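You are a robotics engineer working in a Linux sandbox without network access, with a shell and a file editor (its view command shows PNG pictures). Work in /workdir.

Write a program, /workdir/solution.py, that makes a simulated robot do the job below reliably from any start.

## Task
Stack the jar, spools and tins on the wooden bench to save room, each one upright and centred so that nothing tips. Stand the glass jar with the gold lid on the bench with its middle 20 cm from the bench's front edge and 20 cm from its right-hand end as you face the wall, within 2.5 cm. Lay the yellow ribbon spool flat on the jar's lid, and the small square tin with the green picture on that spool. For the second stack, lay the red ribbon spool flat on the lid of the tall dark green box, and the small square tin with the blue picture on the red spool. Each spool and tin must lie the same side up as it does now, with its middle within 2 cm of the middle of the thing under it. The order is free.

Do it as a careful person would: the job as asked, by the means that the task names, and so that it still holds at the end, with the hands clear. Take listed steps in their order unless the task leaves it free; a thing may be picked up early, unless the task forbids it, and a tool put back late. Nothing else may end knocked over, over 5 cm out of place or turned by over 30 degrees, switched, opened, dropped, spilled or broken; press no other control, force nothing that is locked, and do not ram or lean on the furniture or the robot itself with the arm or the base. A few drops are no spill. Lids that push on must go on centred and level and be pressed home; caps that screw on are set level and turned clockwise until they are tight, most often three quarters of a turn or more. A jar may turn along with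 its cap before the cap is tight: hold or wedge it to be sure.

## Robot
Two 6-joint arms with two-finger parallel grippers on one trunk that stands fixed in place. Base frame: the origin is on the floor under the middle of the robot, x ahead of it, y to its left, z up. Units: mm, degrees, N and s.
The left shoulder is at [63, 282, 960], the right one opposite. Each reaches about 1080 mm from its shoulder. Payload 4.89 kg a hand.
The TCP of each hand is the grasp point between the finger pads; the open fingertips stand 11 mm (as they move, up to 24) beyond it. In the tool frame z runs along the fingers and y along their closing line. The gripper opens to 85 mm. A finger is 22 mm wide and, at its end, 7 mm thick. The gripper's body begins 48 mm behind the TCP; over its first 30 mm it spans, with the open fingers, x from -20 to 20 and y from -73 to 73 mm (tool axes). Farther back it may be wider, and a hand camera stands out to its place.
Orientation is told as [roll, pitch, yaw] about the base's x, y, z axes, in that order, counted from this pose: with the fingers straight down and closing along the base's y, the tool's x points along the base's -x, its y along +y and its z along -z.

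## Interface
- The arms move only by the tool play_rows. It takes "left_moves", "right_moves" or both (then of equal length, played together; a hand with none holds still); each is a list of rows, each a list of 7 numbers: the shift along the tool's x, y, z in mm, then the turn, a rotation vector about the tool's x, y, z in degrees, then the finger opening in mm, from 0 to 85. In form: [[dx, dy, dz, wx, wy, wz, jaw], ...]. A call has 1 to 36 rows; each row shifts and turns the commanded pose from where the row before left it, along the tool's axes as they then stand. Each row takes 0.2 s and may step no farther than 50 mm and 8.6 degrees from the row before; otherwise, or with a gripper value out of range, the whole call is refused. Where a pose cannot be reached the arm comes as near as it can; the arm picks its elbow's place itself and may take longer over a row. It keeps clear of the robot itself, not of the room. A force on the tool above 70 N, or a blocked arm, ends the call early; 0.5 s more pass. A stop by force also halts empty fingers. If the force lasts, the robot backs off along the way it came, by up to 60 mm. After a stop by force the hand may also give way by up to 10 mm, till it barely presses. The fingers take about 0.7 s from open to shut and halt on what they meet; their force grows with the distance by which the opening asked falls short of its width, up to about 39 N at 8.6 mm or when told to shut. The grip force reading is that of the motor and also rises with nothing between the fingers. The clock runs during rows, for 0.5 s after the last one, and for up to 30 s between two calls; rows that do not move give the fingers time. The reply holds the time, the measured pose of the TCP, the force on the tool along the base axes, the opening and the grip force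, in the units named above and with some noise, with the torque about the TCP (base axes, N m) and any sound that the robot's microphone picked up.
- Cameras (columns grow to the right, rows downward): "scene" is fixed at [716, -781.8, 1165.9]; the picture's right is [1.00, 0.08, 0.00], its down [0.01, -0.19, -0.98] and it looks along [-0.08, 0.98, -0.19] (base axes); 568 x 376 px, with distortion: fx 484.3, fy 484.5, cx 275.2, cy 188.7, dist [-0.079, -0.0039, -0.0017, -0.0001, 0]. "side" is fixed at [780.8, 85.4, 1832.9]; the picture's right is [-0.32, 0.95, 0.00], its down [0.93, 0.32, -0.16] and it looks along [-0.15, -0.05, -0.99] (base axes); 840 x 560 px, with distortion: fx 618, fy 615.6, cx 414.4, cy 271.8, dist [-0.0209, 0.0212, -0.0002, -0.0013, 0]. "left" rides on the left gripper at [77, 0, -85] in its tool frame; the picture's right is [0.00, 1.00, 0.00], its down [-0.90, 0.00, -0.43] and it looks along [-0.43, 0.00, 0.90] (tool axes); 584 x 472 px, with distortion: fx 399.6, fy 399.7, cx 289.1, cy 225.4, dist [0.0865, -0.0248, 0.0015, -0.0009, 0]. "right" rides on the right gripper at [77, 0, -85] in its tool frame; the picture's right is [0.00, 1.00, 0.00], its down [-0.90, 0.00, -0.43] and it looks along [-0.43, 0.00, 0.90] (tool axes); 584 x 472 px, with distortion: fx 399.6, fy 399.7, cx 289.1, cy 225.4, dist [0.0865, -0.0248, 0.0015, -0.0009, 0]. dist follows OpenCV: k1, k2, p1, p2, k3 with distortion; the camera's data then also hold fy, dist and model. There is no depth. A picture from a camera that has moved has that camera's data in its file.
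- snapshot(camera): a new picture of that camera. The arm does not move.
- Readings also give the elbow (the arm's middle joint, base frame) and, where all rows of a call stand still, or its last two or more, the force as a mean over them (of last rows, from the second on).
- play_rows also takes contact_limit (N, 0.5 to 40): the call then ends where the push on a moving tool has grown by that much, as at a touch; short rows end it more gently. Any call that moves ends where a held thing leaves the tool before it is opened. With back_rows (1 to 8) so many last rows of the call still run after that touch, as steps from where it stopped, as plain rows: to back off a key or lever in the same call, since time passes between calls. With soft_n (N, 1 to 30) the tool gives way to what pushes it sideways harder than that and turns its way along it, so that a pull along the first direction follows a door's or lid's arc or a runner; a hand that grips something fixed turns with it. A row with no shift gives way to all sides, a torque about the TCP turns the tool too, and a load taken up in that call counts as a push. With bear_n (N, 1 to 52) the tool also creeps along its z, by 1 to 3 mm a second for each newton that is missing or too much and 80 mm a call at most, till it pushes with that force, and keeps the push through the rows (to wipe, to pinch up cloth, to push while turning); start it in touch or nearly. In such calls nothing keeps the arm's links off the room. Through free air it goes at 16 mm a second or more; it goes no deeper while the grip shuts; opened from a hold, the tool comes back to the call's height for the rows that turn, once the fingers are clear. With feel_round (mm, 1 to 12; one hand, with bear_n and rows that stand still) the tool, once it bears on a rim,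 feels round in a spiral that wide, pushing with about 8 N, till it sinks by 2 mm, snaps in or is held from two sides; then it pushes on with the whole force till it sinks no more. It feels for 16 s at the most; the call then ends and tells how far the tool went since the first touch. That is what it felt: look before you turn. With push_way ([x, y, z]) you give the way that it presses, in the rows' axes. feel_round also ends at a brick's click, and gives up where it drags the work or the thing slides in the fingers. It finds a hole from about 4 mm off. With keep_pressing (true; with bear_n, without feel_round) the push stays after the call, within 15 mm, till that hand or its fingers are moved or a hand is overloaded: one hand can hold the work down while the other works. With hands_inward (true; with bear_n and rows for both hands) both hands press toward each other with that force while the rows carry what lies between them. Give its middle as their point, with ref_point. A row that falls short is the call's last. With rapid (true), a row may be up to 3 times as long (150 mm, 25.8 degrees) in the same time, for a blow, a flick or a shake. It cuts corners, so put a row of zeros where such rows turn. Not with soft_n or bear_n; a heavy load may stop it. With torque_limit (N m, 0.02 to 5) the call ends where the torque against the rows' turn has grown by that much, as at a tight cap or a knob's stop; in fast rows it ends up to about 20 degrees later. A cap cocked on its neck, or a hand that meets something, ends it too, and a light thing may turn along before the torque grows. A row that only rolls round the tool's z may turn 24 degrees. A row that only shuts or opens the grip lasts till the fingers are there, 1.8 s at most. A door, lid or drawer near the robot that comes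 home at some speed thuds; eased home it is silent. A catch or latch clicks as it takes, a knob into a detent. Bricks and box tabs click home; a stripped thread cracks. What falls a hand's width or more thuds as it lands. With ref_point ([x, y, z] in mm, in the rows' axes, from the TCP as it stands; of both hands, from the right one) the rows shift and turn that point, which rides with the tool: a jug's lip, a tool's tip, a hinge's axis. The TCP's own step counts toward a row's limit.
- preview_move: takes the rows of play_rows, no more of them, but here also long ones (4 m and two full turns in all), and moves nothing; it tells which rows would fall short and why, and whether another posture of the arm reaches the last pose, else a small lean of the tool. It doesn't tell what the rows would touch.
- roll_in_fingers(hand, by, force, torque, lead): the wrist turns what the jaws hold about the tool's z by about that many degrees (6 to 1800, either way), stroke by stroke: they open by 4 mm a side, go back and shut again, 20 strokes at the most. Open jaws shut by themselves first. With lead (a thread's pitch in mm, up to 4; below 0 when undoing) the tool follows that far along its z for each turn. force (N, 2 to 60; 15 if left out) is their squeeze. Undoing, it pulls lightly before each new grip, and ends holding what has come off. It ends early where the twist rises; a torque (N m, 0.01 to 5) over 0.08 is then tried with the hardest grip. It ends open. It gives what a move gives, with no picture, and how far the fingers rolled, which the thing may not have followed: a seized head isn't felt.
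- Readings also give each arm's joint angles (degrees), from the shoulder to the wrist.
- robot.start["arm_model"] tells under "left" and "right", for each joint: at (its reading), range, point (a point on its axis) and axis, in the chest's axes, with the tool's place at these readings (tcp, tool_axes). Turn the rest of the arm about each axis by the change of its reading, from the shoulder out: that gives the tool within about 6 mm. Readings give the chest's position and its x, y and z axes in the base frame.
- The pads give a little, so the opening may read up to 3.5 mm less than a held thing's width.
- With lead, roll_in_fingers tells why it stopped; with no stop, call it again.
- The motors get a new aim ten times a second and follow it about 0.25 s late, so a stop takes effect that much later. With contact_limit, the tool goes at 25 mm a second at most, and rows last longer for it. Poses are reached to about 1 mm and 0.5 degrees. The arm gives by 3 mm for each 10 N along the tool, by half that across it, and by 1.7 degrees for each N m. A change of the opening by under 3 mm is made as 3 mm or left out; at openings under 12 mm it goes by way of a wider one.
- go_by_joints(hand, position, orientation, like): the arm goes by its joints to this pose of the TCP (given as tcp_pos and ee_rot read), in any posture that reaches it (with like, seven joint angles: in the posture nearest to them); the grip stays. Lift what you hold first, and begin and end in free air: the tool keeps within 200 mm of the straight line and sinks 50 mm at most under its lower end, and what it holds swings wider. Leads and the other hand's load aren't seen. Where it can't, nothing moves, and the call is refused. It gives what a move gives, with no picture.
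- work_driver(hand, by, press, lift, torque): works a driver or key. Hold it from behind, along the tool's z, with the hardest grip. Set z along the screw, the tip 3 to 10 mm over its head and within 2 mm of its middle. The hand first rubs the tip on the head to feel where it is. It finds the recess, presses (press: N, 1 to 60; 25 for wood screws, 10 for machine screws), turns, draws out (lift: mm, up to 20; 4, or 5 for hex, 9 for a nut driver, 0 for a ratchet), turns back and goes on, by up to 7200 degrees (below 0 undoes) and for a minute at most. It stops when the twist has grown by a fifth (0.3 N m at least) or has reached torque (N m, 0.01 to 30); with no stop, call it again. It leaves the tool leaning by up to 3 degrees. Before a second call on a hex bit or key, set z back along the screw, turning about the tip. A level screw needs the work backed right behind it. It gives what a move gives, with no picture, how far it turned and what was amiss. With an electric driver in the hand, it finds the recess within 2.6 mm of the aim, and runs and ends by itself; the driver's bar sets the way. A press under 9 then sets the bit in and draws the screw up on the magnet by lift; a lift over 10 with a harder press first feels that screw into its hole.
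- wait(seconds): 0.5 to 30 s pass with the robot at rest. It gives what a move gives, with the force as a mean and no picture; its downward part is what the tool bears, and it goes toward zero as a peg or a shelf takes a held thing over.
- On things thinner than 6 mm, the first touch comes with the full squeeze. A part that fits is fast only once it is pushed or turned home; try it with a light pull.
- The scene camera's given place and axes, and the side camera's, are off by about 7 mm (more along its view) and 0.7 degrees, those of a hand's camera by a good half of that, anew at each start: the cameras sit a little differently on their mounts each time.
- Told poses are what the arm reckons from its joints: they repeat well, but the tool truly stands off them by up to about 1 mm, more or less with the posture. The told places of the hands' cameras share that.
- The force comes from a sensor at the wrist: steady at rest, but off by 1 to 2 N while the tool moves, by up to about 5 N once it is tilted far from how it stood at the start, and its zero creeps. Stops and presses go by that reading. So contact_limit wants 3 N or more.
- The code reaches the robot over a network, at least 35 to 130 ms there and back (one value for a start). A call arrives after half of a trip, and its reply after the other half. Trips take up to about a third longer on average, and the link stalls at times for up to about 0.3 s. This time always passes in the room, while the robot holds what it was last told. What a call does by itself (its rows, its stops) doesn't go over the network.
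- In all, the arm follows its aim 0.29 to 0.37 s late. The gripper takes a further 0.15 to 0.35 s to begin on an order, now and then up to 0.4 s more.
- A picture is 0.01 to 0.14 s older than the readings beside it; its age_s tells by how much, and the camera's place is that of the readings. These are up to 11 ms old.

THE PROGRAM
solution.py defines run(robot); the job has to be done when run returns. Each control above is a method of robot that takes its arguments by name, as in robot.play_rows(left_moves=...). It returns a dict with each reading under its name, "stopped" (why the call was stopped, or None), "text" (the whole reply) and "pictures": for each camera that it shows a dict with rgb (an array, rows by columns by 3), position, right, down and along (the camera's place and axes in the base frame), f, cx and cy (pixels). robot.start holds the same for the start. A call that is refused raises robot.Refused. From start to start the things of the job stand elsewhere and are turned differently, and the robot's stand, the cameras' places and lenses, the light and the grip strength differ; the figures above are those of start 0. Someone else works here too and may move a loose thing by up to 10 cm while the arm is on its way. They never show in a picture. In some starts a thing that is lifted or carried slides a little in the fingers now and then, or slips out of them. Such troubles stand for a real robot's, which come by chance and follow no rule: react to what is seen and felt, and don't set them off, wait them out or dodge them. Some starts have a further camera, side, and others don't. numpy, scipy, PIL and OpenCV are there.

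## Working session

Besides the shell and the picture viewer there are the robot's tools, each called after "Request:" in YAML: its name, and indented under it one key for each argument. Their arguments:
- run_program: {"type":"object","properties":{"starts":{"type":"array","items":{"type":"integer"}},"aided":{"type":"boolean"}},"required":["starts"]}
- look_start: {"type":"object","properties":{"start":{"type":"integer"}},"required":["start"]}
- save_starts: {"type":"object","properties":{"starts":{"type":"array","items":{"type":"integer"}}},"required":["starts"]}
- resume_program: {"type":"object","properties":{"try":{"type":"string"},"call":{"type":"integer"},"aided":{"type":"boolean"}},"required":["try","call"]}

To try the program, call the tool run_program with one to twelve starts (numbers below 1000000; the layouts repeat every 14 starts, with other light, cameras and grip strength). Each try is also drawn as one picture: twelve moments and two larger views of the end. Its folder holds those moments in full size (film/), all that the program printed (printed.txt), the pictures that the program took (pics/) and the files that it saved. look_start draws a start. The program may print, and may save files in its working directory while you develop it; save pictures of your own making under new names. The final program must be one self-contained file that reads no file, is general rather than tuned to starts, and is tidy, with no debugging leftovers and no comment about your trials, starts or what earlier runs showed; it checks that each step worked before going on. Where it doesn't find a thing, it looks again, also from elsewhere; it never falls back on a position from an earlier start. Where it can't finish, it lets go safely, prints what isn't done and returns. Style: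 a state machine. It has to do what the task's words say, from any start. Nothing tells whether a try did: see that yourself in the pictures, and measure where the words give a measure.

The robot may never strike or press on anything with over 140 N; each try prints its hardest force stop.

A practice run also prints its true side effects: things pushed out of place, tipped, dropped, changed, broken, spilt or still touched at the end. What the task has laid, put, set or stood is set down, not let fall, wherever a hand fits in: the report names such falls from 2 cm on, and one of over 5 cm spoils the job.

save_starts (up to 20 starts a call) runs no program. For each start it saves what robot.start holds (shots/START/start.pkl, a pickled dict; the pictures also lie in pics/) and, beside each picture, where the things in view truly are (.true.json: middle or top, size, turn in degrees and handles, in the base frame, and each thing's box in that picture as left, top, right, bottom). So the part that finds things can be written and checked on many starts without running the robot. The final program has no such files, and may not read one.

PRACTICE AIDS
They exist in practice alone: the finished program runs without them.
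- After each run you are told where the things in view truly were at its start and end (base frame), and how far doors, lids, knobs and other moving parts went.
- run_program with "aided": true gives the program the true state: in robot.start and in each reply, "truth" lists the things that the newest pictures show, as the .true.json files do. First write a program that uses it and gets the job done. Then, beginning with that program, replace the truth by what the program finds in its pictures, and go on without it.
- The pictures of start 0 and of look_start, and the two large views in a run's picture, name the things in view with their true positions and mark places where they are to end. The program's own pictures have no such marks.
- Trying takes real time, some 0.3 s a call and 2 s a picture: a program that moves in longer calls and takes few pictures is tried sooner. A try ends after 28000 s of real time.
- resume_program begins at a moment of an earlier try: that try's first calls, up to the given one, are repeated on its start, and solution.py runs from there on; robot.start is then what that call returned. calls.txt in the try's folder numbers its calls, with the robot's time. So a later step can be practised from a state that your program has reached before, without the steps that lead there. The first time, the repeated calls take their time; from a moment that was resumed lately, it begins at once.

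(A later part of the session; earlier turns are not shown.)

```bash
cd /workdir && cat parts/a_head.py parts/e_bench.py
```

```text
"""Stack the jar, two ribbon spools and two tins on the bench.

The hand cameras find the bench's corner and the things. A state machine then
moves one thing at a time: it plans a grasp that is within reach and clear of the
neighbours, looks again before it grips and before it sets down, sets down by
touch, and measures the result.

Lengths are in mm, angles in degrees, forces in N, places in the base frame.
"""
from collections import Counter
from copy import copy
from dataclasses import dataclass, field, replace
from enum import Enum, auto
from functools import lru_cache
from itertools import islice, product

import cv2
import numpy as np
from numpy.lib.stride_tricks import sliding_window_view
from scipy import ndimage, optimize
from scipy.spatial.transform import Rotation

UP = np.array([0.0, 0.0, 1.0])
HANDS = ("left", "right")


# ---------------------------------------------------------------- the things

@dataclass(frozen=True)
class Kind:
    """What a thing is: its shape, and the half sizes of its footprint."""
    name: str
    shape: str
    half: tuple
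    height: float

    @property
    def is_round(self):
        return self.shape in ("jar", "spool")


JAR = Kind("jar", "jar", (32.0, 32.0), 91.0)
BOX = Kind("dark green box", "box", (39.0, 34.0), 109.0)
YELLOW_SPOOL = Kind("yellow spool", "spool", (36.0, 36.0), 28.0)
RED_SPOOL = Kind("red spool", "spool", (36.0, 36.0), 28.0)
BLUE_SPOOL = Kind("blue spool", "spool", (36.0, 36.0), 28.0)
GREEN_TIN = Kind("green tin", "tin", (26.0, 25.0), 18.3)
BLUE_TIN = Kind("blue tin", "tin", (25.0, 23.0), 16.0)
KINDS = (JAR, BOX, YELLOW_SPOOL, RED_SPOOL, BLUE_SPOOL, GREEN_TIN, BLUE_TIN)

# What each thing is to lie on; the jar is to stand on the bench.
SUPPORT = {JAR: None, YELLOW_SPOOL: JAR, GREEN_TIN: YELLOW_SPOOL, RED_SPOOL: BOX, BLUE_TIN: RED_SPOOL}
ORDER = tuple(SUPPORT)
JAR_INSET = 200.0


@dataclass
class Thing:
    """Where a thing is: the middle of its top face and its turn about z."""
    kind: Kind
    top: np.ndarray
    yaw: float = 0.0

    @property
    def xy(self):
        return self.top[:2]

    @property
    def foot(self):
        return self.top - self.kind.height * UP

    def shift_from(self, other):
        """About how far the rim lies from where it does in another placing of the thing."""
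        period = 90 if self.kind.shape == "tin" else 180
        turn = 0 if self.kind.is_round else np.radians(abs(wrap(self.yaw - other.yaw, period)))
        return norm(self.xy - other.xy) + turn * self.kind.half[0]

    def outline(self):
        """Points round the rim of the top."""
        ring = circle_edge(1.0, GREY, 32).points
        if not self.kind.is_round:
            ring = ring / np.abs(ring).max(axis=1, keepdims=True)
        return (ring * [*self.kind.half, 0]) @ turn_z(self.yaw).T + self.top

    def corners_above(self, z):
        """Points that span the part of the thing above height z."""
        rim = self.outline()
        return np.vstack([rim, rim - min(self.top[2] - z, self.kind.height) * UP])

    def distance(self, points):
        """Distance of points from the upright prism that the thing fills."""
        flat = (points[:, :2] - self.xy) @ turn_z(self.yaw)[:2, :2]
        if self.kind.is_round:
            beside = np.hypot(*flat.T) - self.kind.half[0]
        else:
            over = np.abs(flat) - self.kind.half
            beside = np.hypot(*np.maximum(over, 0).T) + np.minimum(over.max(axis=1), 0)
        return prism_distance(beside, points[:, 2] - self.top[2])


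def block(top, half, height):
    """Something that is merely in the way."""
    return Thing(Kind("obstacle", "box", tuple(half), height), np.array(top, float))


def prism_distance(beside, above):
    outside = np.hypot(np.maximum(beside, 0), np.maximum(above, 0))
    return outside + np.minimum(np.maximum(beside, above), 0)


def turn_z(angle):
    c, s = np.cos(np.radians(angle)), np.sin(np.radians(angle))
    return np.array([[c, -s, 0], [s, c, 0], [0, 0, 1]])


def turn_by(rotation_vector):
    return Rotation.from_rotvec(rotation_vector, degrees=True).as_matrix()


def box_corners(spans):
    return np.array(list(product(*spans)), float)


def wrap(angle, period=360.0):
    return (angle + period / 2) % period - period / 2


def norm(vector):
    return float(np.linalg.norm(vector))


# ---------------------------------------------------------- finding the bench

def grain(view, xs, ys, z):
    """The fine pattern of a level plane, evened out in contrast; 0 where it is not in view."""
    colours, visible = view.from_above(xs, ys, z)
    shade = np.log(colours.sum(axis=2) + 20)
    fine = cv2.GaussianBlur(shade, (0, 0), 0.8) - cv2.GaussianBlur(shade, (0, 0), 2.0)
    fine /= np.sqrt(cv2.GaussianBlur(fine ** 2, (0, 0), 3.0) + 1e-6)
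    visible = cv2.erode(visible.astype(np.uint8), np.ones((5, 5)))
    return fine * visible, visible.astype(np.float32)


def agreement(views, xs, ys, z):
    """For each cell of a level plane: the summed agreement of all pairs of views, and their number."""
    grains, visibles = map(np.array, zip(*(grain(view, xs, ys, z) for view in views)))
    return [(part.sum(axis=0) ** 2 - (part ** 2).sum(axis=0)) / 2 for part in (grains, visibles)]


def ground_grid(views, cell):
    """Places that span what the views look at."""
    eyes = np.array([view.origin[:2] for view in views])
    low, high = eyes.min(axis=0) - [50, 300], eyes.max(axis=0) + [480, 300]
    return np.arange(low[0], high[0], cell), np.arange(low[1], high[1], cell)


def find_level(views):
    """The height of the plane on which one camera's views show the same wood grain, or None."""
    xs, ys = ground_grid(views, 3.0)
    highest = min(view.origin[2] for view in views) - 220

    def likeness(levels):
        return np.array([total.sum() / (pairs.sum() + 1000)
                         for total, pairs in (agreement(views, xs, ys, z) for z in levels)])

    levels = np.arange(highest - 440, highest, 6.0)
    levels = levels[likeness(levels).argmax()] + np.arange(-5.0, 5.1, 1.0)
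    scores = likeness(levels)
    return float(levels[scores.argmax()]) if scores.max() > 0.1 else None


def find_corner(views, level):
    """The bench's front right corner and the bench's turn, or None.

    Only on the bench do the views agree at its level; the floor beyond shifts between them.
    """
    xs, ys = ground_grid(views, 2.0)
    total, pairs = agreement(views, xs, ys, level)
    seen = pairs > 0
    likeness = total / np.maximum(pairs, 1)
    typical = np.percentile(cv2.blur(likeness, (25, 25))[seen], 80)
    votes = (likeness - typical / 2) * seen
    middle = np.array([xs.mean(), ys.mean()])
    options = []
    for yaw in np.arange(-12, 12.1, 0.5):
        turned = ndimage.rotate(votes, -yaw, reshape=False, order=1)
        beyond = turned[::-1, ::-1].cumsum(axis=0).cumsum(axis=1)[::-1, ::-1]
        options.append((beyond.max(), yaw, *np.unravel_index(beyond.argmax(), beyond.shape)))
    _, yaw, i, j = max(options)
    turned = ndimage.rotate(votes, -yaw, reshape=False, order=1) / (typical / 2)
    front_strip, end_strip = turned[max(i - 15, 0):i, j:j + 125], turned[i:i + 125, max(j - 15, 0):j]
    if max(front_strip.sum(), end_strip.sum()) > -400 or turned[i:i + 60, j:j + 60].sum() < 900:
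        return None
    # The edge itself agrees between the views, which widens the bench by about a cell.
    corner = np.array([xs[i + 1], ys[j + 1]])
    return middle + turn_z(yaw)[:2, :2] @ (corner - middle), yaw


def unlike_wood(view, xs, ys, z, wood):
    """Where a level plane is seen in a colour other than the wood's, and where it is seen at all."""
    colours, visible = view.from_above(xs, ys, z)
    ratio = np.log((colours + 8) / (wood + 8))
    return (np.ptp(ratio, axis=2) > 0.3) | (np.abs(ratio.mean(axis=2)) > 0.55), visible


def find_clutter(scene, views):
    """Blocks that cover whatever else stands on the bench: where no view sees wood."""
    cell, tile, layer = 5.0, 8, 15.0
    views = [view.behind(thing.corners_above(scene.level) for thing in scene.things.values()) for view in views]
    xs, ys = ground_grid(views, cell)
    on_bench = scene.inset(np.stack(np.meshgrid(xs, ys, indexing="ij"), axis=-1)) > 10
    floors = [view.from_above(xs, ys, scene.level) for view in views]
    woods = [np.median(colours[visible & on_bench], axis=0) for colours, visible in floors]
    filled, heights = on_bench, np.zeros(on_bench.shape)
    for height in np.arange(layer / 2, 6 * layer, layer):
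        odd, visible = map(np.array, zip(*(unlike_wood(view, xs, ys, scene.level + height, wood)
                                           for view, wood in zip(views, woods))))
        filled = ndimage.binary_opening(filled & (odd | ~visible).all(axis=0) & (visible.sum(axis=0) >= 2))
        heights += layer * filled
    blocks = []
    for i, j in product(range(0, len(xs), tile), range(0, len(ys), tile)):
        part = heights[i:i + tile, j:j + tile]
        if part.any():
            places = np.argwhere(part) * cell + [xs[i], ys[j]]
            half = np.ptp(places, axis=0) / 2 + cell
            middle = places.min(axis=0) + half - cell
            blocks.append(block([*middle, scene.level + part.max()], half, part.max()))
    return blocks
```

```bash
cd /workdir && cat parts/h_job.py
```

```text
# ------------------------------------------------------------------- the job

def poses_of(left, right):
    """A pose for each hand, from (x, y, z, yaw)."""
    return {hand: Pose(np.array(numbers[:3], float), numbers[3], 0.0)
            for hand, numbers in zip(HANDS, (left, right))}


REST = poses_of((480, 480, 1150, 0), (480, -480, 1150, 0))
SURVEY = (poses_of((640, 420, 1200, 0), (660, -100, 1190, 10)),
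          poses_of((740, 330, 1190, -60), (770, -330, 1180, -75)),
          poses_of((660, 130, 1190, -10), (740, -450, 1180, -45)))
WIDER_SURVEY = (poses_of((720, 520, 1190, 50), (720, -560, 1180, -80)),
                poses_of((720, 230, 1190, 60), (640, -520, 1200, -20)),
                poses_of((760, 440, 1180, -10), (740, -110, 1180, 60)))

CLOSE_ENOUGH = 8.0      # a thing farther off than this is set down anew
TOLERANCE = 17.0        # what is accepted once it has been set down three times
MOST_TRIES = 20


class State(Enum):
    SURVEY = auto()
    CHOOSE = auto()
    SEARCH = auto()
    APPROACH = auto()
    GRASP = auto()
    CARRY = auto()
    ALIGN = auto()
    SET_DOWN = auto()
    RELEASE = auto()
    CHECK_GRIP = auto()
    INSPECT = auto()
    FINISH = auto()
    DONE = auto()


@dataclass
class Hold:
    """A thing in the fingers: its foot and its points in the tool frame, and where it was taken from."""
    gap: float
    foot: np.ndarray
    points: np.ndarray
    source: Thing
    hitches: int = 0


class Job:
    """The state machine: each state is the method of its name, and returns the next state."""

    def __init__(self, robot):
        self.robot = robot
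        self.arms = Arms(robot)
        self.scene = Scene()
        self.mounts = dict.fromkeys(HANDS)
        self.move = None
        self.hold = None
        self.missing = []           # things to be looked for
        self.dropped = set()        # things that slipped, and have not been set down since
        self.given_up = {}          # the reason for each thing that is left undone
        self.tries = Counter()
        self.set_downs = Counter()
        self.inspected = False

    def run(self):
        state = State.SURVEY
        while state is not State.DONE:
            try:
                state = getattr(self, state.name.lower())()
            except self.robot.Refused as refusal:
                print(f"A call was refused: {refusal}")
                state = State.DONE if state is State.FINISH else State.FINISH
        for kind in ORDER:
            if not self.is_in_place(kind, TOLERANCE):
                print(f"Not done: the {kind.name} is not in its place"
                      f" ({self.given_up.get(kind, 'an earlier step is not done')}).")

    # Looking

    def corrected(self, hand, view):
        return view.corrected(np.zeros(6) if self.mounts[hand] is None else self.mounts[hand])

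    def look(self, hand):
        return self.corrected(hand, self.arms.view(hand))

    def sighting(self, view, kind, z_doubt=0.3):
        """Looks for a known thing at its known height."""
        known = self.scene.things[kind]
        others = [thing for thing in self.scene.things.values()
                  if not (self.hold and thing.kind == self.move.kind)]
        return sight(view, kind, known.top[2], others, known.top, z_doubt)

    def measure(self, view, kind, z_doubt=0.3):
        """Notes where a view shows a thing. Gives how far it is from where it was taken to be, or None."""
        found = self.sighting(view, kind, z_doubt)
        if found is None:
            return None
        shift = found.thing.shift_from(self.scene.things[kind])
        self.scene.things[kind] = found.thing
        return shift

    def measure_others(self, view, *left_out):
        """Notes the places of all uncovered things that a view shows well."""
        for kind in list(self.scene.things):
            if kind not in left_out and not self.scene.lying_on(kind):
                found = self.sighting(view, kind)
                if found and found.is_sure and found.steepness > 0.75:
                    self.scene.things[kind] = found.thing

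    def find_anywhere(self, views, kind):
        """Looks for a thing on the bench and on top of the other things."""
        others = [thing for thing in self.scene.things.values() if thing.kind != kind]
        sightings = []
        for view in views:
            sightings.append(sight(view, kind, self.scene.level + kind.height, others))
            for below in others if kind in self.missing else ():
                found = sight(view, kind, below.top[2] + kind.height, others)
                if found and below.distance(found.thing.foot[None])[0] < 5:
                    sightings.append(found)
        best = max(filter(None, sightings), key=lambda found: found.quality * found.steepness, default=None)
        if best:
            self.scene.things[kind] = best.thing
        return best is not None

    def miss(self, kind):
        if kind not in self.missing:
            self.missing.append(kind)
        return State.CHOOSE

    # Moving an empty hand

    def rest(self, hand):
        return self.arms.is_at(hand, REST[hand]) or self.glide(hand, REST[hand])

    def glide(self, hand, goal):
        """Goes over all things to a pose; if something is met on the way, rises and tries once more."""
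        for _ in range(2):
            start = self.arms.pose(hand)
            legs = plan_route(self.scene, self.arms.models[hand], start, goal, self.arms.jaw[hand])
            if legs and self.arms.follow(hand, legs):
                return True
            self.arms.go(hand, self.arms.pose(hand).shifted(50 * UP))
        return False

    def travel(self, hand, goal, opening=OPEN):
        """Takes a hand to a pose, with the other one out of the way."""
        self.arms.jaw[hand] = opening
        return self.rest(HANDS[hand == "left"]) and self.glide(hand, goal)

    def back_out(self):
        """Draws the open fingers back from the thing that they were to take."""
        hand = self.move.hand
        behind = (self.move.grasp.at - self.arms.place(hand)) @ self.move.grasp.axes[:, 2]
        self.arms.go(hand, self.arms.pose(hand).backed_off(max(FAR_LOOK - behind, 0)))
        return State.CHOOSE

    def abandon_grasp(self):
        self.scene.failed_grasps.append(self.move.grasp)
        return self.back_out()

    # Choosing what to do

    def is_in_place(self, kind, tolerance=None):
        things = self.scene.things
        if kind not in things or kind in self.dropped or not self.has_support(kind, tolerance):
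            return False
        tolerance = tolerance or (CLOSE_ENOUGH if self.set_downs[kind] < 3 else TOLERANCE)
        off = things[kind].foot - self.scene.goal(kind)
        return norm(off[:2]) < tolerance and abs(off[2]) < 7

    def has_support(self, kind, tolerance=None):
        """Whether what the thing is to lie on is ready for it."""
        support = SUPPORT[kind]
        if support is None:
            return self.scene.corner is not None
        return support in self.scene.things if support == BOX else self.is_in_place(support, TOLERANCE)

    def in_the_way(self, kind):
        """A thing that has to go before this one can be taken to its place, or None."""
        scene, support = self.scene, SUPPORT[kind]
        if support is None:
            there = [other for other in ORDER if other in scene.things
                     and scene.things[other].distance(scene.goal(kind)[None])[0] < kind.half[0] + 15]
        else:
            there = scene.lying_on(support)
        blockers = [other for other in scene.lying_on(kind) + there if other != kind]
        while blockers and scene.lying_on(blockers[0]):
            blockers = scene.lying_on(blockers[0])
        return blockers[0] if blockers else None

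    def planned_moves(self, due):
        """Moves that bring the job on, the most direct first; None where a way fails."""
        scene, models = self.scene, self.arms.models
        free = [kind for kind in due if self.in_the_way(kind) is None]
        for plan_scene, play in ((scene, 16), (replace(scene, clutter=[]), 9)):
            moves = []
            for kind in free:
                move = plan_move(plan_scene, models, kind, scene.goal(kind), play)
                if move:
                    moves.append(replace(move, onto=SUPPORT[kind]))
                    if move.cost < 30:
                        break
            yield min(moves, key=lambda move: move.cost, default=None)
        for kind in due:
            if kind in free:
                yield plan_parking(scene, models, kind, scene.goal(kind))
            else:
                yield plan_parking(scene, models, self.in_the_way(kind))

    # The states

    def survey(self):
        """Finds the cameras' mounts, the bench and the things."""
        scene, raw = self.scene, {hand: [] for hand in HANDS}
        for round_of_poses in (SURVEY, WIDER_SURVEY):
            for poses in round_of_poses:
                self.arms.go_both(poses)
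                for hand in HANDS:
                    raw[hand].append(self.arms.view(hand))
            self.mounts = {hand: find_mount(raw[hand]) for hand in HANDS}
            views = {hand: [self.corrected(hand, view) for view in raw[hand]] for hand in HANDS}
            levels = list(filter(None, map(find_level, views.values())))
            if not levels:
                continue
            scene.level = float(np.mean(levels))
            scene.corner, scene.bench_yaw = find_corner(views["right"][1:], levels[-1]) or (None, 0.0)
            found = [self.find_anywhere(views["left"] + views["right"], kind) for kind in KINDS]
            if scene.corner is not None and all(found):
                break
        self.arms.go_both(REST)
        if scene.corner is None:
            self.given_up = dict.fromkeys(ORDER, "the bench's corner was not found")
            return State.DONE
        scene.clutter = find_clutter(scene, views["left"] + views["right"])
        self.missing = [kind for kind in (BOX, *ORDER) if kind not in scene.things]
        return State.CHOOSE

    def choose(self):
        """Picks the next move, or finds that none is left."""
        if self.missing:
            return State.SEARCH
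        due = [kind for kind in ORDER if kind in self.scene.things and kind not in self.given_up
               and self.has_support(kind) and not self.is_in_place(kind)]
        if not due:
            return State.FINISH if self.inspected else State.INSPECT
        self.move = next(filter(None, self.planned_moves(due)), None)
        if self.move is None:
            self.given_up.update(dict.fromkeys(due, "no hand can get at it"))
            return State.CHOOSE
        self.tries[self.move.kind] += 1
        if self.tries[self.move.kind] > MOST_TRIES:
            for kind in [self.move.kind] if self.move.kind in due else due:
                self.given_up[kind] = "too many tries failed"
            return State.CHOOSE
        return State.APPROACH

    def search(self):
        """Looks for a thing round its last place from several sides, then all over the bench."""
        kind, scene = self.missing[0], self.scene
        last = scene.things.pop(kind, None)
        looks = []
        if last:
            place = np.array([*last.xy, scene.level])
            looks += islice(look_poses(scene, self.arms.models, place, 270), 3)
        looks += [(hand, poses[hand]) for hand in HANDS for poses in SURVEY + WIDER_SURVEY]
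        for hand, pose in looks:
            if self.travel(hand, pose):
                view = self.look(hand)
                self.measure_others(view)
                if self.find_anywhere([view], kind):
                    break
        else:
            self.given_up[kind] = "it was not found"
        self.missing.remove(kind)
        return State.CHOOSE

    def approach(self):
        """Goes over the thing and makes sure that it and its neighbours lie as planned."""
        move = self.move
        if not self.travel(move.hand, move.grasp.backed_off(FAR_LOOK), move.opening):
            self.scene.failed_grasps.append(move.grasp)
            return State.CHOOSE
        view = self.look(move.hand)
        self.measure_others(view, move.kind)
        shift = self.measure(view, move.kind)
        if shift is None:
            self.scene.failed_grasps.append(move.grasp)
            return self.miss(move.kind)
        self.move = move.refitted(self.scene.things[move.kind])
        if shift > 6 or grasp_clearance(self.scene, self.arms.models[move.hand], self.move) < 1.5:
            return State.CHOOSE
        return State.GRASP

    def grasp(self):
        """Looks from close by, feels its way down round the thing, looks once more and grips."""
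        arms, scene, hand, kind = self.arms, self.scene, self.move.hand, self.move.kind
        if not arms.go(hand, self.move.above_thing(scene.things[kind])):
            return self.abandon_grasp()
        shift = self.measure(self.look(hand), kind, z_doubt=3)
        if shift is None:
            return self.abandon_grasp()
        if shift > 7:
            return self.back_out()
        thing = scene.things[kind]
        if abs(thing.foot[2] - scene.level) < 5:
            scene.level = (scene.level + thing.foot[2]) / 2
        move = self.move = self.move.refitted(thing)
        arms.go(hand, move.above_thing(thing))
        if arms.feel_toward(hand, move.grasp, 5, 6):
            if norm(arms.place(hand) - move.grasp.at) > 4:
                return self.abandon_grasp()
            arms.go(hand, arms.pose(hand).shifted(2 * UP))
        found = self.sighting(self.look(hand), kind)
        if found and norm(found.thing.xy - thing.xy) > 9:
            return self.back_out()
        arms.set_jaw(hand, 0)
        if not -5 < arms.gap(hand) - grip_width(thing, move.grasp.yaw) < 7:
            arms.set_jaw(hand, move.opening)
            return self.abandon_grasp()
        centred = [1, 0, 1] * ((thing.foot - arms.place(hand)) @ arms.axes(hand))
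        points = (thing.corners_above(thing.foot[2]) - thing.foot) @ arms.axes(hand) + centred
        self.hold = Hold(arms.gap(hand), centred, points, thing)
        self.inspected = False
        return State.CARRY

    def is_holding(self):
        return abs(self.arms.gap(self.move.hand) - self.hold.gap) < 3

    def release_pose(self):
        """The planned release, placed for the way in which the thing really sits in the fingers."""
        release = self.move.release
        return release.shifted(self.move.foot - release.place(self.hold.foot))

    def carry(self):
        """Lifts the thing and takes it low over the bench to its place."""
        move, release = self.move, self.release_pose()
        goal = support_look(release, move.foot) if move.onto else release.shifted(HOVER * UP)
        points = np.vstack([hand_points(round(self.hold.gap)), self.hold.points])
        legs = plan_carry(self.scene, self.arms.models[move.hand], self.arms.pose(move.hand),
                          goal, points, move.kind)
        step = 12.0 if move.kind == JAR else 22.0
        if not (legs and self.arms.follow(move.hand, legs, step) and self.is_holding()):
            return State.CHECK_GRIP
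        return State.ALIGN if move.onto else State.SET_DOWN

    def align(self):
        """Looks past the held thing at what it is to lie on."""
        move, arms = self.move, self.arms
        for height in (2 * HOVER, FAR_LOOK):
            pose = support_look(self.release_pose(), move.foot, height)
            if not ((arms.is_at(move.hand, pose) or arms.go(move.hand, pose)) and self.is_holding()):
                return State.CHECK_GRIP
            held = pose.place(self.hold.points)
            view = self.look(move.hand).behind([np.vstack([held, held - 10 * UP])])
            shift = self.measure(view, move.onto, z_doubt=1.5)
            if shift is not None:
                break
        else:
            self.miss(move.onto)
            return self.take_back()
        self.move = replace(move, foot=self.scene.things[move.onto].top)
        if shift < 15:
            return State.SET_DOWN
        options = release_options(self.scene, arms.models[move.hand], move.kind, self.move.foot,
                                  self.hold.gap, move.opening, move.release.tilt)
        if not options or not self.has_support(move.kind):
            return self.take_back()
        self.move.release = min(options, key=lambda option: option[0])[1]
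        return State.CARRY

    def take_back(self):
        """Turns the move round, so that the thing goes back to where it was."""
        self.move = replace(self.move, foot=self.hold.source.foot, release=self.move.grasp, onto=None)
        return State.CARRY

    def set_down(self):
        """Lowers the thing till it is felt to land; it may have slid down in the fingers."""
        arms, hand, release = self.arms, self.move.hand, self.release_pose()
        legs = [[release.at_height(arms.place(hand)[2])], [release.shifted(HOVER * UP)]]
        if not (arms.follow(hand, legs, 20.0) and self.is_holding()):
            return State.CHECK_GRIP
        return State.RELEASE if self.lower(release.shifted(-9 * UP), release.at[2]) else State.CHECK_GRIP

    def lower(self, lowest, expected_z):
        """Feels down to a pose. A touch higher than expected counts once it is felt twice."""
        hand, touched_at = self.move.hand, np.inf
        while self.arms.feel_toward(hand, lowest, 1.5, 4) and self.is_holding():
            z = self.arms.place(hand)[2]
            if z < expected_z + 3 or touched_at - z < 1.5:
                return True
            touched_at = z
        return False

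    def release(self):
        """Lets go, draws back and measures where the thing lies."""
        move, arms, source = self.move, self.arms, self.hold.source
        arms.set_jaw(move.hand, move.opening)
        self.hold = None
        self.dropped.discard(move.kind)
        self.set_downs[move.kind] += 1
        yaw = source.yaw + move.release.yaw - move.grasp.yaw
        self.scene.things[move.kind] = Thing(move.kind, move.foot + move.kind.height * UP, yaw)
        arms.go(move.hand, arms.pose(move.hand).backed_off(FAR_LOOK))
        if self.measure(self.look(move.hand), move.kind, z_doubt=2) is None:
            return self.miss(move.kind)
        return State.CHOOSE

    def check_grip(self):
        """After a hitch with a thing in hand: searches for it, sets it down where it is, or goes on."""
        move, arms, scene, hold = self.move, self.arms, self.scene, self.hold
        arms.set_jaw(move.hand, 0)
        pose = arms.pose(move.hand)
        below = np.array([*pose.place(hold.foot)[:2], scene.level])
        if arms.gap(move.hand) < 12:
            self.hold = None
            self.dropped.add(move.kind)
            scene.things[move.kind] = Thing(move.kind, below + move.kind.height * UP)
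            arms.go(move.hand, pose.at_height(max(pose.at[2] + 30, scene.level + 140)))
            return self.miss(move.kind)
        hold.gap, hold.hitches = arms.gap(move.hand), hold.hitches + 1
        room = min(thing.distance(below[None])[0] for thing in scene.obstacles(move.kind))
        if min(room - 65, scene.inset(below) - 45) > 0 and hold.hitches < 4:
            self.move = replace(move, foot=below, release=pose, onto=None)
            release = self.release_pose()
            if self.lower(release.shifted(-9 * UP), release.at[2]):
                return State.RELEASE
            return State.CHECK_GRIP
        if hold.hitches > 4:
            self.given_up[move.kind] = "it could not be carried"
            return State.FINISH
        arms.go(move.hand, pose.shifted(HOVER * UP))
        return State.CARRY if hold.hitches < 3 else self.take_back()

    def inspect(self):
        """Measures the top of each stack once more."""
        scene, self.inspected = self.scene, True
        for kind in (BLUE_TIN, GREEN_TIN):
            if not self.is_in_place(kind):
                continue
            for hand, pose in islice(look_poses(scene, self.arms.models, scene.things[kind].top, 130), 3):
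                if self.travel(hand, pose):
                    view = self.look(hand)
                    if self.measure(view, kind, z_doubt=2) is not None:
                        self.measure(view, SUPPORT[kind])
                        break
            else:
                self.miss(kind)
        return State.CHOOSE

    def finish(self):
        """Lowers and lets go of anything still held, and takes the hands clear."""
        if self.hold:
            hand, pose = self.move.hand, self.arms.pose(self.move.hand)
            height = pose.place(self.hold.foot)[2] - self.scene.level
            self.lower(pose.shifted(-(height + 9) * UP), pose.at[2] - height)
            self.arms.set_jaw(hand, self.move.opening)
            self.scene.things.pop(self.move.kind)
            self.hold = None
            self.arms.go(hand, self.arms.pose(hand).backed_off(FAR_LOOK))
        if self.scene.corner is not None:
            for hand in HANDS:
                self.rest(hand)
        return State.DONE


def run(robot):
    Job(robot).run()
```

```bash
cd /workdir && cat parts/f_plan.py parts/g_motion.py
```

```text
# ------------------------------------------------------------------ planning

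TILTS = (0, 8, 15, 22, 30, 38, -8, -15, -22, -30, -38)
FINGER_ROOM = 1.8       # between the fingertips and the surface under the thing
LEAST_CLEARANCE = 2.5
EASY_CLEARANCE = 18.0
FAR_LOOK = 110.0        # how far the hand stands back from a thing to look at it
HOVER = 24.0            # height of a carried thing over whatever is under it


@dataclass
class Scene:
    """What is known about the bench and the things on it."""
    level: float = None
    corner: np.ndarray = None      # front right corner of the bench
    bench_yaw: float = 0.0
    things: dict = field(default_factory=dict)
    clutter: list = field(default_factory=list)
    failed_grasps: list = field(default_factory=list)

    def bench_point(self, from_front, from_right):
        offset = turn_z(self.bench_yaw)[:2, :2] @ [from_front, from_right]
        return np.array([*(self.corner + offset), self.level])

    def inset(self, places):
        """How far places lie inside the bench's front edge and right-hand end."""
        return ((places[..., :2] - self.corner) @ turn_z(self.bench_yaw)[:2, :2]).min(axis=-1)

    def goal(self, kind):
        """Where the middle of a thing's underside belongs."""
        if SUPPORT[kind] is None:
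            return self.bench_point(JAR_INSET, JAR_INSET)
        return self.things[SUPPORT[kind]].top

    def obstacles(self, *left_out):
        return [thing for thing in [*self.things.values(), *self.clutter] if thing.kind not in left_out]

    def beside(self, kind):
        """The obstacles that stand higher than a thing's underside."""
        return [thing for thing in self.obstacles(kind) if thing.top[2] > self.things[kind].foot[2] + 5]

    def lying_on(self, kind):
        """The things that lie on this one."""
        below = self.things[kind]
        return [thing.kind for thing in self.things.values()
                if abs(thing.foot[2] - below.top[2]) < 7 and below.distance(thing.foot[None])[0] < 10]

    def with_thing_at(self, kind, foot, yaw):
        return replace(self, things={**self.things, kind: Thing(kind, foot + kind.height * UP, yaw)})


@dataclass
class Move:
    """One planned pick and place: the thing's underside is to end at foot, on the bench or onto a thing."""
    kind: Kind
    hand: str
    opening: float
    grasp: Pose
    release: Pose
    foot: np.ndarray
    cost: float
    onto: Kind = None

    def refitted(self, thing):
        """The move with its grasp fitted to a new measurement of the thing."""
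        yaw = self.grasp.yaw
        if not thing.kind.is_round:
            yaw += wrap(thing.yaw - yaw, 90)
        return replace(self, grasp=grip_pose(self.kind, thing.foot, grip_width(thing, yaw), yaw, self.grasp.tilt))

    def above_thing(self, thing):
        """The pose on the way in at which the fingertips are still clear above the thing."""
        lowest = self.grasp.place(hand_points(self.opening))[:, 2].min()
        return self.grasp.backed_off((thing.top[2] + 12 - lowest) / np.cos(np.radians(self.grasp.tilt)))


def grip_width(thing, yaw):
    """The thing's width along the closing line of a hand with this heading."""
    if thing.kind.is_round:
        return 2 * thing.kind.half[0]
    return 2 * float(np.abs(turn_z(yaw - thing.yaw)[:2, 1]) @ thing.kind.half)


def grip_pose(kind, foot, width, yaw, tilt):
    """The pose that holds a thing by its middle when its underside is at foot."""
    pose = Pose(np.array(foot, float), yaw, tilt)
    if kind == JAR:
        return pose.shifted(56 * UP)
    tip_height = FINGER_ROOM + 11 * abs(np.sin(np.radians(tilt)))
    crossing = (tip_height + kind.height) / 2
    beyond = (crossing - tip_height) / np.cos(np.radians(tilt))
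    return pose.shifted(crossing * UP).backed_off(tip_length(width) - beyond)


def aimed(pose, place, off_line):
    """The pose shifted along its heading till the camera sees a place at this angle to the fingers."""
    camera, ahead = pose.place(CAMERA), turn_z(pose.yaw)[:, 0]
    reach = (camera[2] - place[2]) * np.tan(np.radians(pose.tilt + off_line))
    return pose.shifted(((place - camera) @ ahead - reach) * ahead)


def support_look(release, foot, height=2 * HOVER):
    """The pose from which the camera sees the support past the held thing."""
    return aimed(release.shifted(height * UP), foot, 9)


def clearance(arm, pose, points, obstacles):
    """Least distance of the arm, and of points that ride on its tool, from the obstacles."""
    links = arm.links(pose)
    if links is None:
        return -np.inf
    least = EASY_CLEARANCE
    for part, radius in ((links, arm.LINK_RADIUS), (pose.place(points), 0.0)):
        low, high = part.min(axis=0) - radius - least, part.max(axis=0) + radius + least
        for thing in obstacles:
            (x, y, z), size = thing.top, 1.5 * max(thing.kind.half)
            if z > low[2] and low[0] - size < x < high[0] + size and low[1] - size < y < high[1] + size:
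                near = part[part[:, 2] < z + radius + EASY_CLEARANCE]
                least = min(least, thing.distance(near).min() - radius)
    return least


def grasp_clearance(scene, arm, move):
    return clearance(arm, move.grasp, hand_points(move.opening), scene.beside(move.kind))


def pose_cost(arm, pose, others, points, obstacles):
    """How awkward it is to work at a pose, coming and going by the others."""
    if not arm.reaches(pose, *others):
        return np.inf
    room = EASY_CLEARANCE
    for passed in [pose] + [pose.toward(other, share) for other in others for share in (0.25, 0.55, 1.0)]:
        room = min(room, clearance(arm, passed, points, obstacles))
        if room < LEAST_CLEARANCE:
            return np.inf
    return (EASY_CLEARANCE - room) ** 2 / 4 + abs(pose.yaw - arm.heading(pose.at)) / 15


def release_options(scene, arm, kind, foot, width, opening, tilt):
    """(cost, pose) of each heading with which a thing can be set down at foot."""
    obstacles = [thing for thing in scene.obstacles(kind)
                 if thing.top[2] > foot[2] + 5 or thing.distance(foot[None])[0] > 60]
    options = []
    for turn in range(-160, 161, 20):
        pose = grip_pose(kind, foot, width, arm.heading(foot) + turn, tilt)
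        others = [pose.backed_off(FAR_LOOK), pose.shifted(3 * HOVER * UP)]
        if foot[2] > scene.level + 10:
            others.append(support_look(pose, foot))
        cost = pose_cost(arm, pose, others, hand_points(opening), obstacles)
        if np.isfinite(cost):
            options.append((cost, pose))
    return options


def grasp_headings(arm, thing):
    """(extra cost, heading) of the ways to close on a thing; a tin's clasp is best left alone."""
    ahead = arm.heading(thing.top)
    if thing.kind.is_round:
        return [(0, ahead + turn) for turn in range(-165, 166, 15)]
    ways = [(0, 0), (0, 180), (30, 90), (30, 270)]
    return [(cost, ahead + wrap(thing.yaw + turn - ahead)) for cost, turn in ways]


def plan_move(scene, arms, kind, foot, play=16):
    """The least awkward way to take a thing and set it down at foot, or None.

    play is how much wider than the thing the fingers open.
    """
    thing = scene.things[kind]
    obstacles = scene.beside(kind)
    best = None
    for (hand, arm), tilt in product(arms.items(), TILTS):
        tilt_cost = (tilt / 10) ** 2 + abs(tilt) / 10
        releases = {}
        for extra, yaw in grasp_headings(arm, thing):
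            if best and tilt_cost + extra >= best.cost:
                continue
            width = grip_width(thing, yaw)
            opening = min(OPEN, round(width + play))
            grasp = grip_pose(kind, thing.foot, width, yaw, tilt)
            extra += 45 * sum(norm(failed.at - grasp.at) < 25 and abs(wrap(failed.yaw - yaw)) < 25
                              for failed in scene.failed_grasps)
            others = [grasp.backed_off(FAR_LOOK), grasp.shifted((BOX.height + HOVER) * UP)]
            cost = tilt_cost + extra + pose_cost(arm, grasp, others, hand_points(opening), obstacles)
            if not np.isfinite(cost) or (best and cost >= best.cost):
                continue
            if opening not in releases:
                releases[opening] = release_options(scene, arm, kind, foot, width, opening, tilt)
            for release_cost, release in releases[opening]:
                total = cost + release_cost + abs(release.yaw - yaw) / 40
                if best is None or total < best.cost:
                    best = Move(kind, hand, opening, grasp, release, foot, total)
    return best


def free_places(scene, kind):
    """Roomy places on the bench for a thing, the nearest first."""
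    places = np.array([scene.bench_point(from_front, from_right)
                       for from_front in (110, 170, 230) for from_right in range(100, 1101, 50)])
    room = np.min([thing.distance(places) for thing in scene.obstacles(kind)], axis=0)
    room = np.minimum(room, np.linalg.norm(places - scene.goal(JAR), axis=1) - 60)
    return sorted(places[room > 85], key=lambda place: norm(place - scene.things[kind].foot))


def plan_parking(scene, arms, kind, onward=None):
    """A move to a free place, from which the thing can later be taken onward. Or None."""
    for place in free_places(scene, kind)[:12]:
        if onward is None or plan_move(scene.with_thing_at(kind, place, 0.0), arms, kind, onward):
            move = plan_move(scene, arms, kind, place)
            if move:
                return move
    return None


def look_poses(scene, arms, place, height):
    """(hand, pose) for looking at a place from this height above it, from several sides."""
    hands = sorted(arms, key=lambda hand: norm(arms[hand].shoulder - place))
    for turn, hand in product((0, 70, -70, 140, -140), hands):
        for tilt in (0, 15, 30):
            pose = aimed(Pose(place + height * UP, arms[hand].heading(place) + turn, tilt), place, 20)
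            if clearance(arms[hand], pose, hand_points(OPEN), scene.obstacles()) >= EASY_CLEARANCE:
                yield hand, pose
                break


class Relief:
    """The height of all that stands on the bench, widened by a margin."""
    CELL = 3.0

    def __init__(self, scene, left_out, margin):
        self.low = scene.corner - 750
        self.heights = np.full((600, 900), scene.level, np.float32)
        for thing in sorted(scene.obstacles(*left_out), key=lambda thing: thing.top[2]):
            outline = self.cells(thing.outline())[:, ::-1]
            cv2.fillConvexPoly(self.heights, cv2.convexHull(outline), float(thing.top[2]))
        size = 2 * round(margin / self.CELL) + 1
        self.heights = cv2.dilate(self.heights, cv2.getStructuringElement(cv2.MORPH_ELLIPSE, (size, size)))

    def cells(self, points):
        cells = np.round((points[:, :2] - self.low) / self.CELL)
        return np.clip(cells, 0, np.array(self.heights.shape) - 1).astype(np.int32)

    def least_height(self, pose, points):
        """The TCP's height at which points that ride on the tool just touch."""
        placed = pose.place(points)
        return pose.at[2] + (self.heights[tuple(self.cells(placed).T)] - placed[:, 2]).max()


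def track(start, goal, detour=(0.5, 0.0)):
    """Close poses from start to goal, bent aside at a share of the way."""
    share, aside = detour
    way = goal.at - start.at
    bend = aside * np.cross(UP, way) / max(norm(way[:2]), 1.0)
    count = int(max((norm(way[:2]) + abs(aside)) / 12, abs(goal.yaw - start.yaw) / 7)) + 3
    return [start.toward(goal, part).shifted(np.interp(part, [0, share, 1], [0, 1, 0]) * bend)
            for part in np.linspace(0, 1, count)]


def lifted(poses, heights):
    """The poses at these heights or above, so that they climb no steeper than 45 degrees."""
    steps = [0] + [norm(b.at[:2] - a.at[:2]) for a, b in zip(poses, poses[1:])]
    along = np.cumsum(steps)
    heights = (np.array(heights) - np.abs(along[:, None] - along)).max(axis=1)
    return [pose.at_height(z) for pose, z in zip(poses, heights)]


def plan_route(scene, arm, start, goal, opening):
    """Legs up, across and down that take an empty hand well over all things. Or None."""
    relief = Relief(scene, (), 24)
    points = hand_points(opening)
    for detour in [(0.5, 0.0), (0.5, 100.0), (0.5, -100.0)]:
        poses = track(start, goal, detour)
        heights = [max(pose.at[2], relief.least_height(pose, points) + HOVER) for pose in poses]
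        poses = lifted(poses, heights)
        if arm.reaches(*poses[1:]):
            return [poses[:1], poses, [goal]]
    return None


def plan_carry(scene, arm, start, goal, points, kind):
    """Legs that keep a held thing low and over the bench, rather round things than over them. Or None."""
    relief = Relief(scene, (kind,), 14)
    obstacles = scene.obstacles(kind)
    floor = start.at[2] - start.place(points)[:, 2].min() + scene.level + HOVER
    routes = []
    for detour in [(0.5, 0.0), *product((0.15, 0.35, 0.6, 0.85), (-150, -100, -50, 50, 100, 150))]:
        poses = track(start, goal, detour)
        heights = [relief.least_height(pose, points) + HOVER for pose in poses]
        heights[0], heights[-1] = max(floor, start.at[2]), max(heights[-1], goal.at[2])
        poses = lifted(poses, heights)
        places = np.array([pose.at for pose in poses])
        risk = 40 + places[:, 2] - floor + 4 * np.maximum(70 - scene.inset(places), 0)
        routes.append((np.linalg.norm(np.diff(places, axis=0), axis=1) @ (risk[1:] + risk[:-1]), poses))
    for _, poses in sorted(routes, key=lambda route: route[0]):
        if all(clearance(arm, pose, points, obstacles) > LEAST_CLEARANCE for pose in poses[1:]):
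            return [poses[:1], poses, [goal]]
    return None


# -------------------------------------------------------------------- motion

ROWS_PER_CALL = 36


class Arms:
    """Moves the arms, keeps their latest readings and takes their pictures."""

    def __init__(self, robot):
        self.robot = robot
        self.reading = robot.start
        self.models = {hand: ArmModel(hand, robot.start) for hand in HANDS}
        self.jaw = dict.fromkeys(HANDS, OPEN)
        self.yaw = dict.fromkeys(HANDS, 0.0)

    def place(self, hand):
        return np.array(self.reading[f"{hand}_tcp_pos"], float)

    def axes(self, hand):
        turn = Rotation.from_euler("xyz", self.reading[f"{hand}_ee_rot"], degrees=True)
        return turn.as_matrix() @ POINTING_DOWN

    def gap(self, hand):
        return self.reading[f"{hand}_finger_gap"]

    def pose(self, hand):
        axes = self.axes(hand)
        yaw = np.degrees(np.arctan2(-axes[0, 1], axes[1, 1]))
        tilt = np.degrees(np.arctan2(-axes[2, 0], -axes[2, 2]))
        return Pose(self.place(hand), self.yaw[hand] + wrap(yaw - self.yaw[hand]), tilt)

    def view(self, hand):
        picture = self.robot.snapshot(camera=hand)["pictures"][hand]
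        return View(picture, self.place(hand), self.axes(hand), self.gap(hand))

    def rows(self, hand, poses):
        """The rows that lead from the measured pose through these poses."""
        at, axes = self.place(hand), self.axes(hand)
        rows = []
        for pose in poses:
            turn = Rotation.from_matrix(axes.T @ pose.axes).as_rotvec(degrees=True)
            rows.append([float(value) for value in (*(pose.at - at) @ axes, *turn, self.jaw[hand])])
            at, axes = pose.at, pose.axes
        return rows

    def play(self, paths, **options):
        """Plays each hand's poses, one a row. Tells whether the last was reached."""
        count = max(len(poses) for poses in paths.values())
        paths = {hand: poses + poses[-1:] * (count - len(poses)) for hand, poses in paths.items()}
        for first in range(0, count, ROWS_PER_CALL):
            part = {hand: poses[first:first + ROWS_PER_CALL] for hand, poses in paths.items()}
            moves = {f"{hand}_moves": self.rows(hand, poses) for hand, poses in part.items()}
            self.reading = self.robot.play_rows(**moves, **options)
            for hand, poses in part.items():
                self.yaw[hand] = min(poses, key=lambda pose: norm(pose.at - self.place(hand))
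                                     + 100 * norm(pose.axes - self.axes(hand))).yaw
            if self.reading["stopped"] or not all(self.is_at(hand, poses[-1]) for hand, poses in part.items()):
                return False
        return True

    def is_at(self, hand, pose):
        return norm(pose.at - self.place(hand)) < 5 and norm(pose.axes - self.axes(hand)) < 0.04

    def eased(self, hand, legs, step):
        """Poses along the legs, at most step apart, that slow down toward the end of each leg."""
        poses, start = [], self.pose(hand)
        for leg in legs:
            numbers = np.array([[*pose.at, pose.yaw, pose.tilt] for pose in [start, *leg]])
            changes = np.diff(numbers, axis=0)
            lengths = np.maximum(np.linalg.norm(changes[:, :3], axis=1) / step,
                                 np.linalg.norm(changes[:, 3:], axis=1) / min(step / 2.5, 6.5))
            along = np.r_[0, np.cumsum(lengths + 1e-6)]
            if along[-1] > 0.05 or leg is legs[-1]:
                shares = np.linspace(0, 1, int(1.5 * along[-1]) + 2)[1:]
                for stage in along[-1] * shares ** 2 * (3 - 2 * shares):
                    *at, yaw, tilt = (np.interp(stage, along, column) for column in numbers.T)
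                    poses.append(Pose(np.array(at), yaw, tilt))
                start = leg[-1]
        return poses

    def follow(self, hand, legs, step=42.0):
        return self.play({hand: self.eased(hand, legs, step)})

    def go(self, hand, goal, step=25.0):
        return self.follow(hand, [[goal]], step)

    def go_both(self, goals):
        return self.play({hand: self.eased(hand, [[goal]], 42.0) for hand, goal in goals.items()})

    def feel_toward(self, hand, goal, step, force):
        """Goes straight to a pose unless something stops it. Tells whether something did."""
        start = self.pose(hand)
        count = int(max(norm(goal.at - start.at) / step, abs(goal.yaw - start.yaw) / 3)) + 1
        poses = [start.toward(goal, (row + 1) / count) for row in range(count)]
        self.play({hand: poses}, contact_limit=force)
        return bool(self.reading["stopped"])

    def set_jaw(self, hand, opening):
        self.jaw[hand] = float(opening)
        self.reading = self.robot.play_rows(**{f"{hand}_moves": [[0.0] * 6 + [self.jaw[hand]]]})
```

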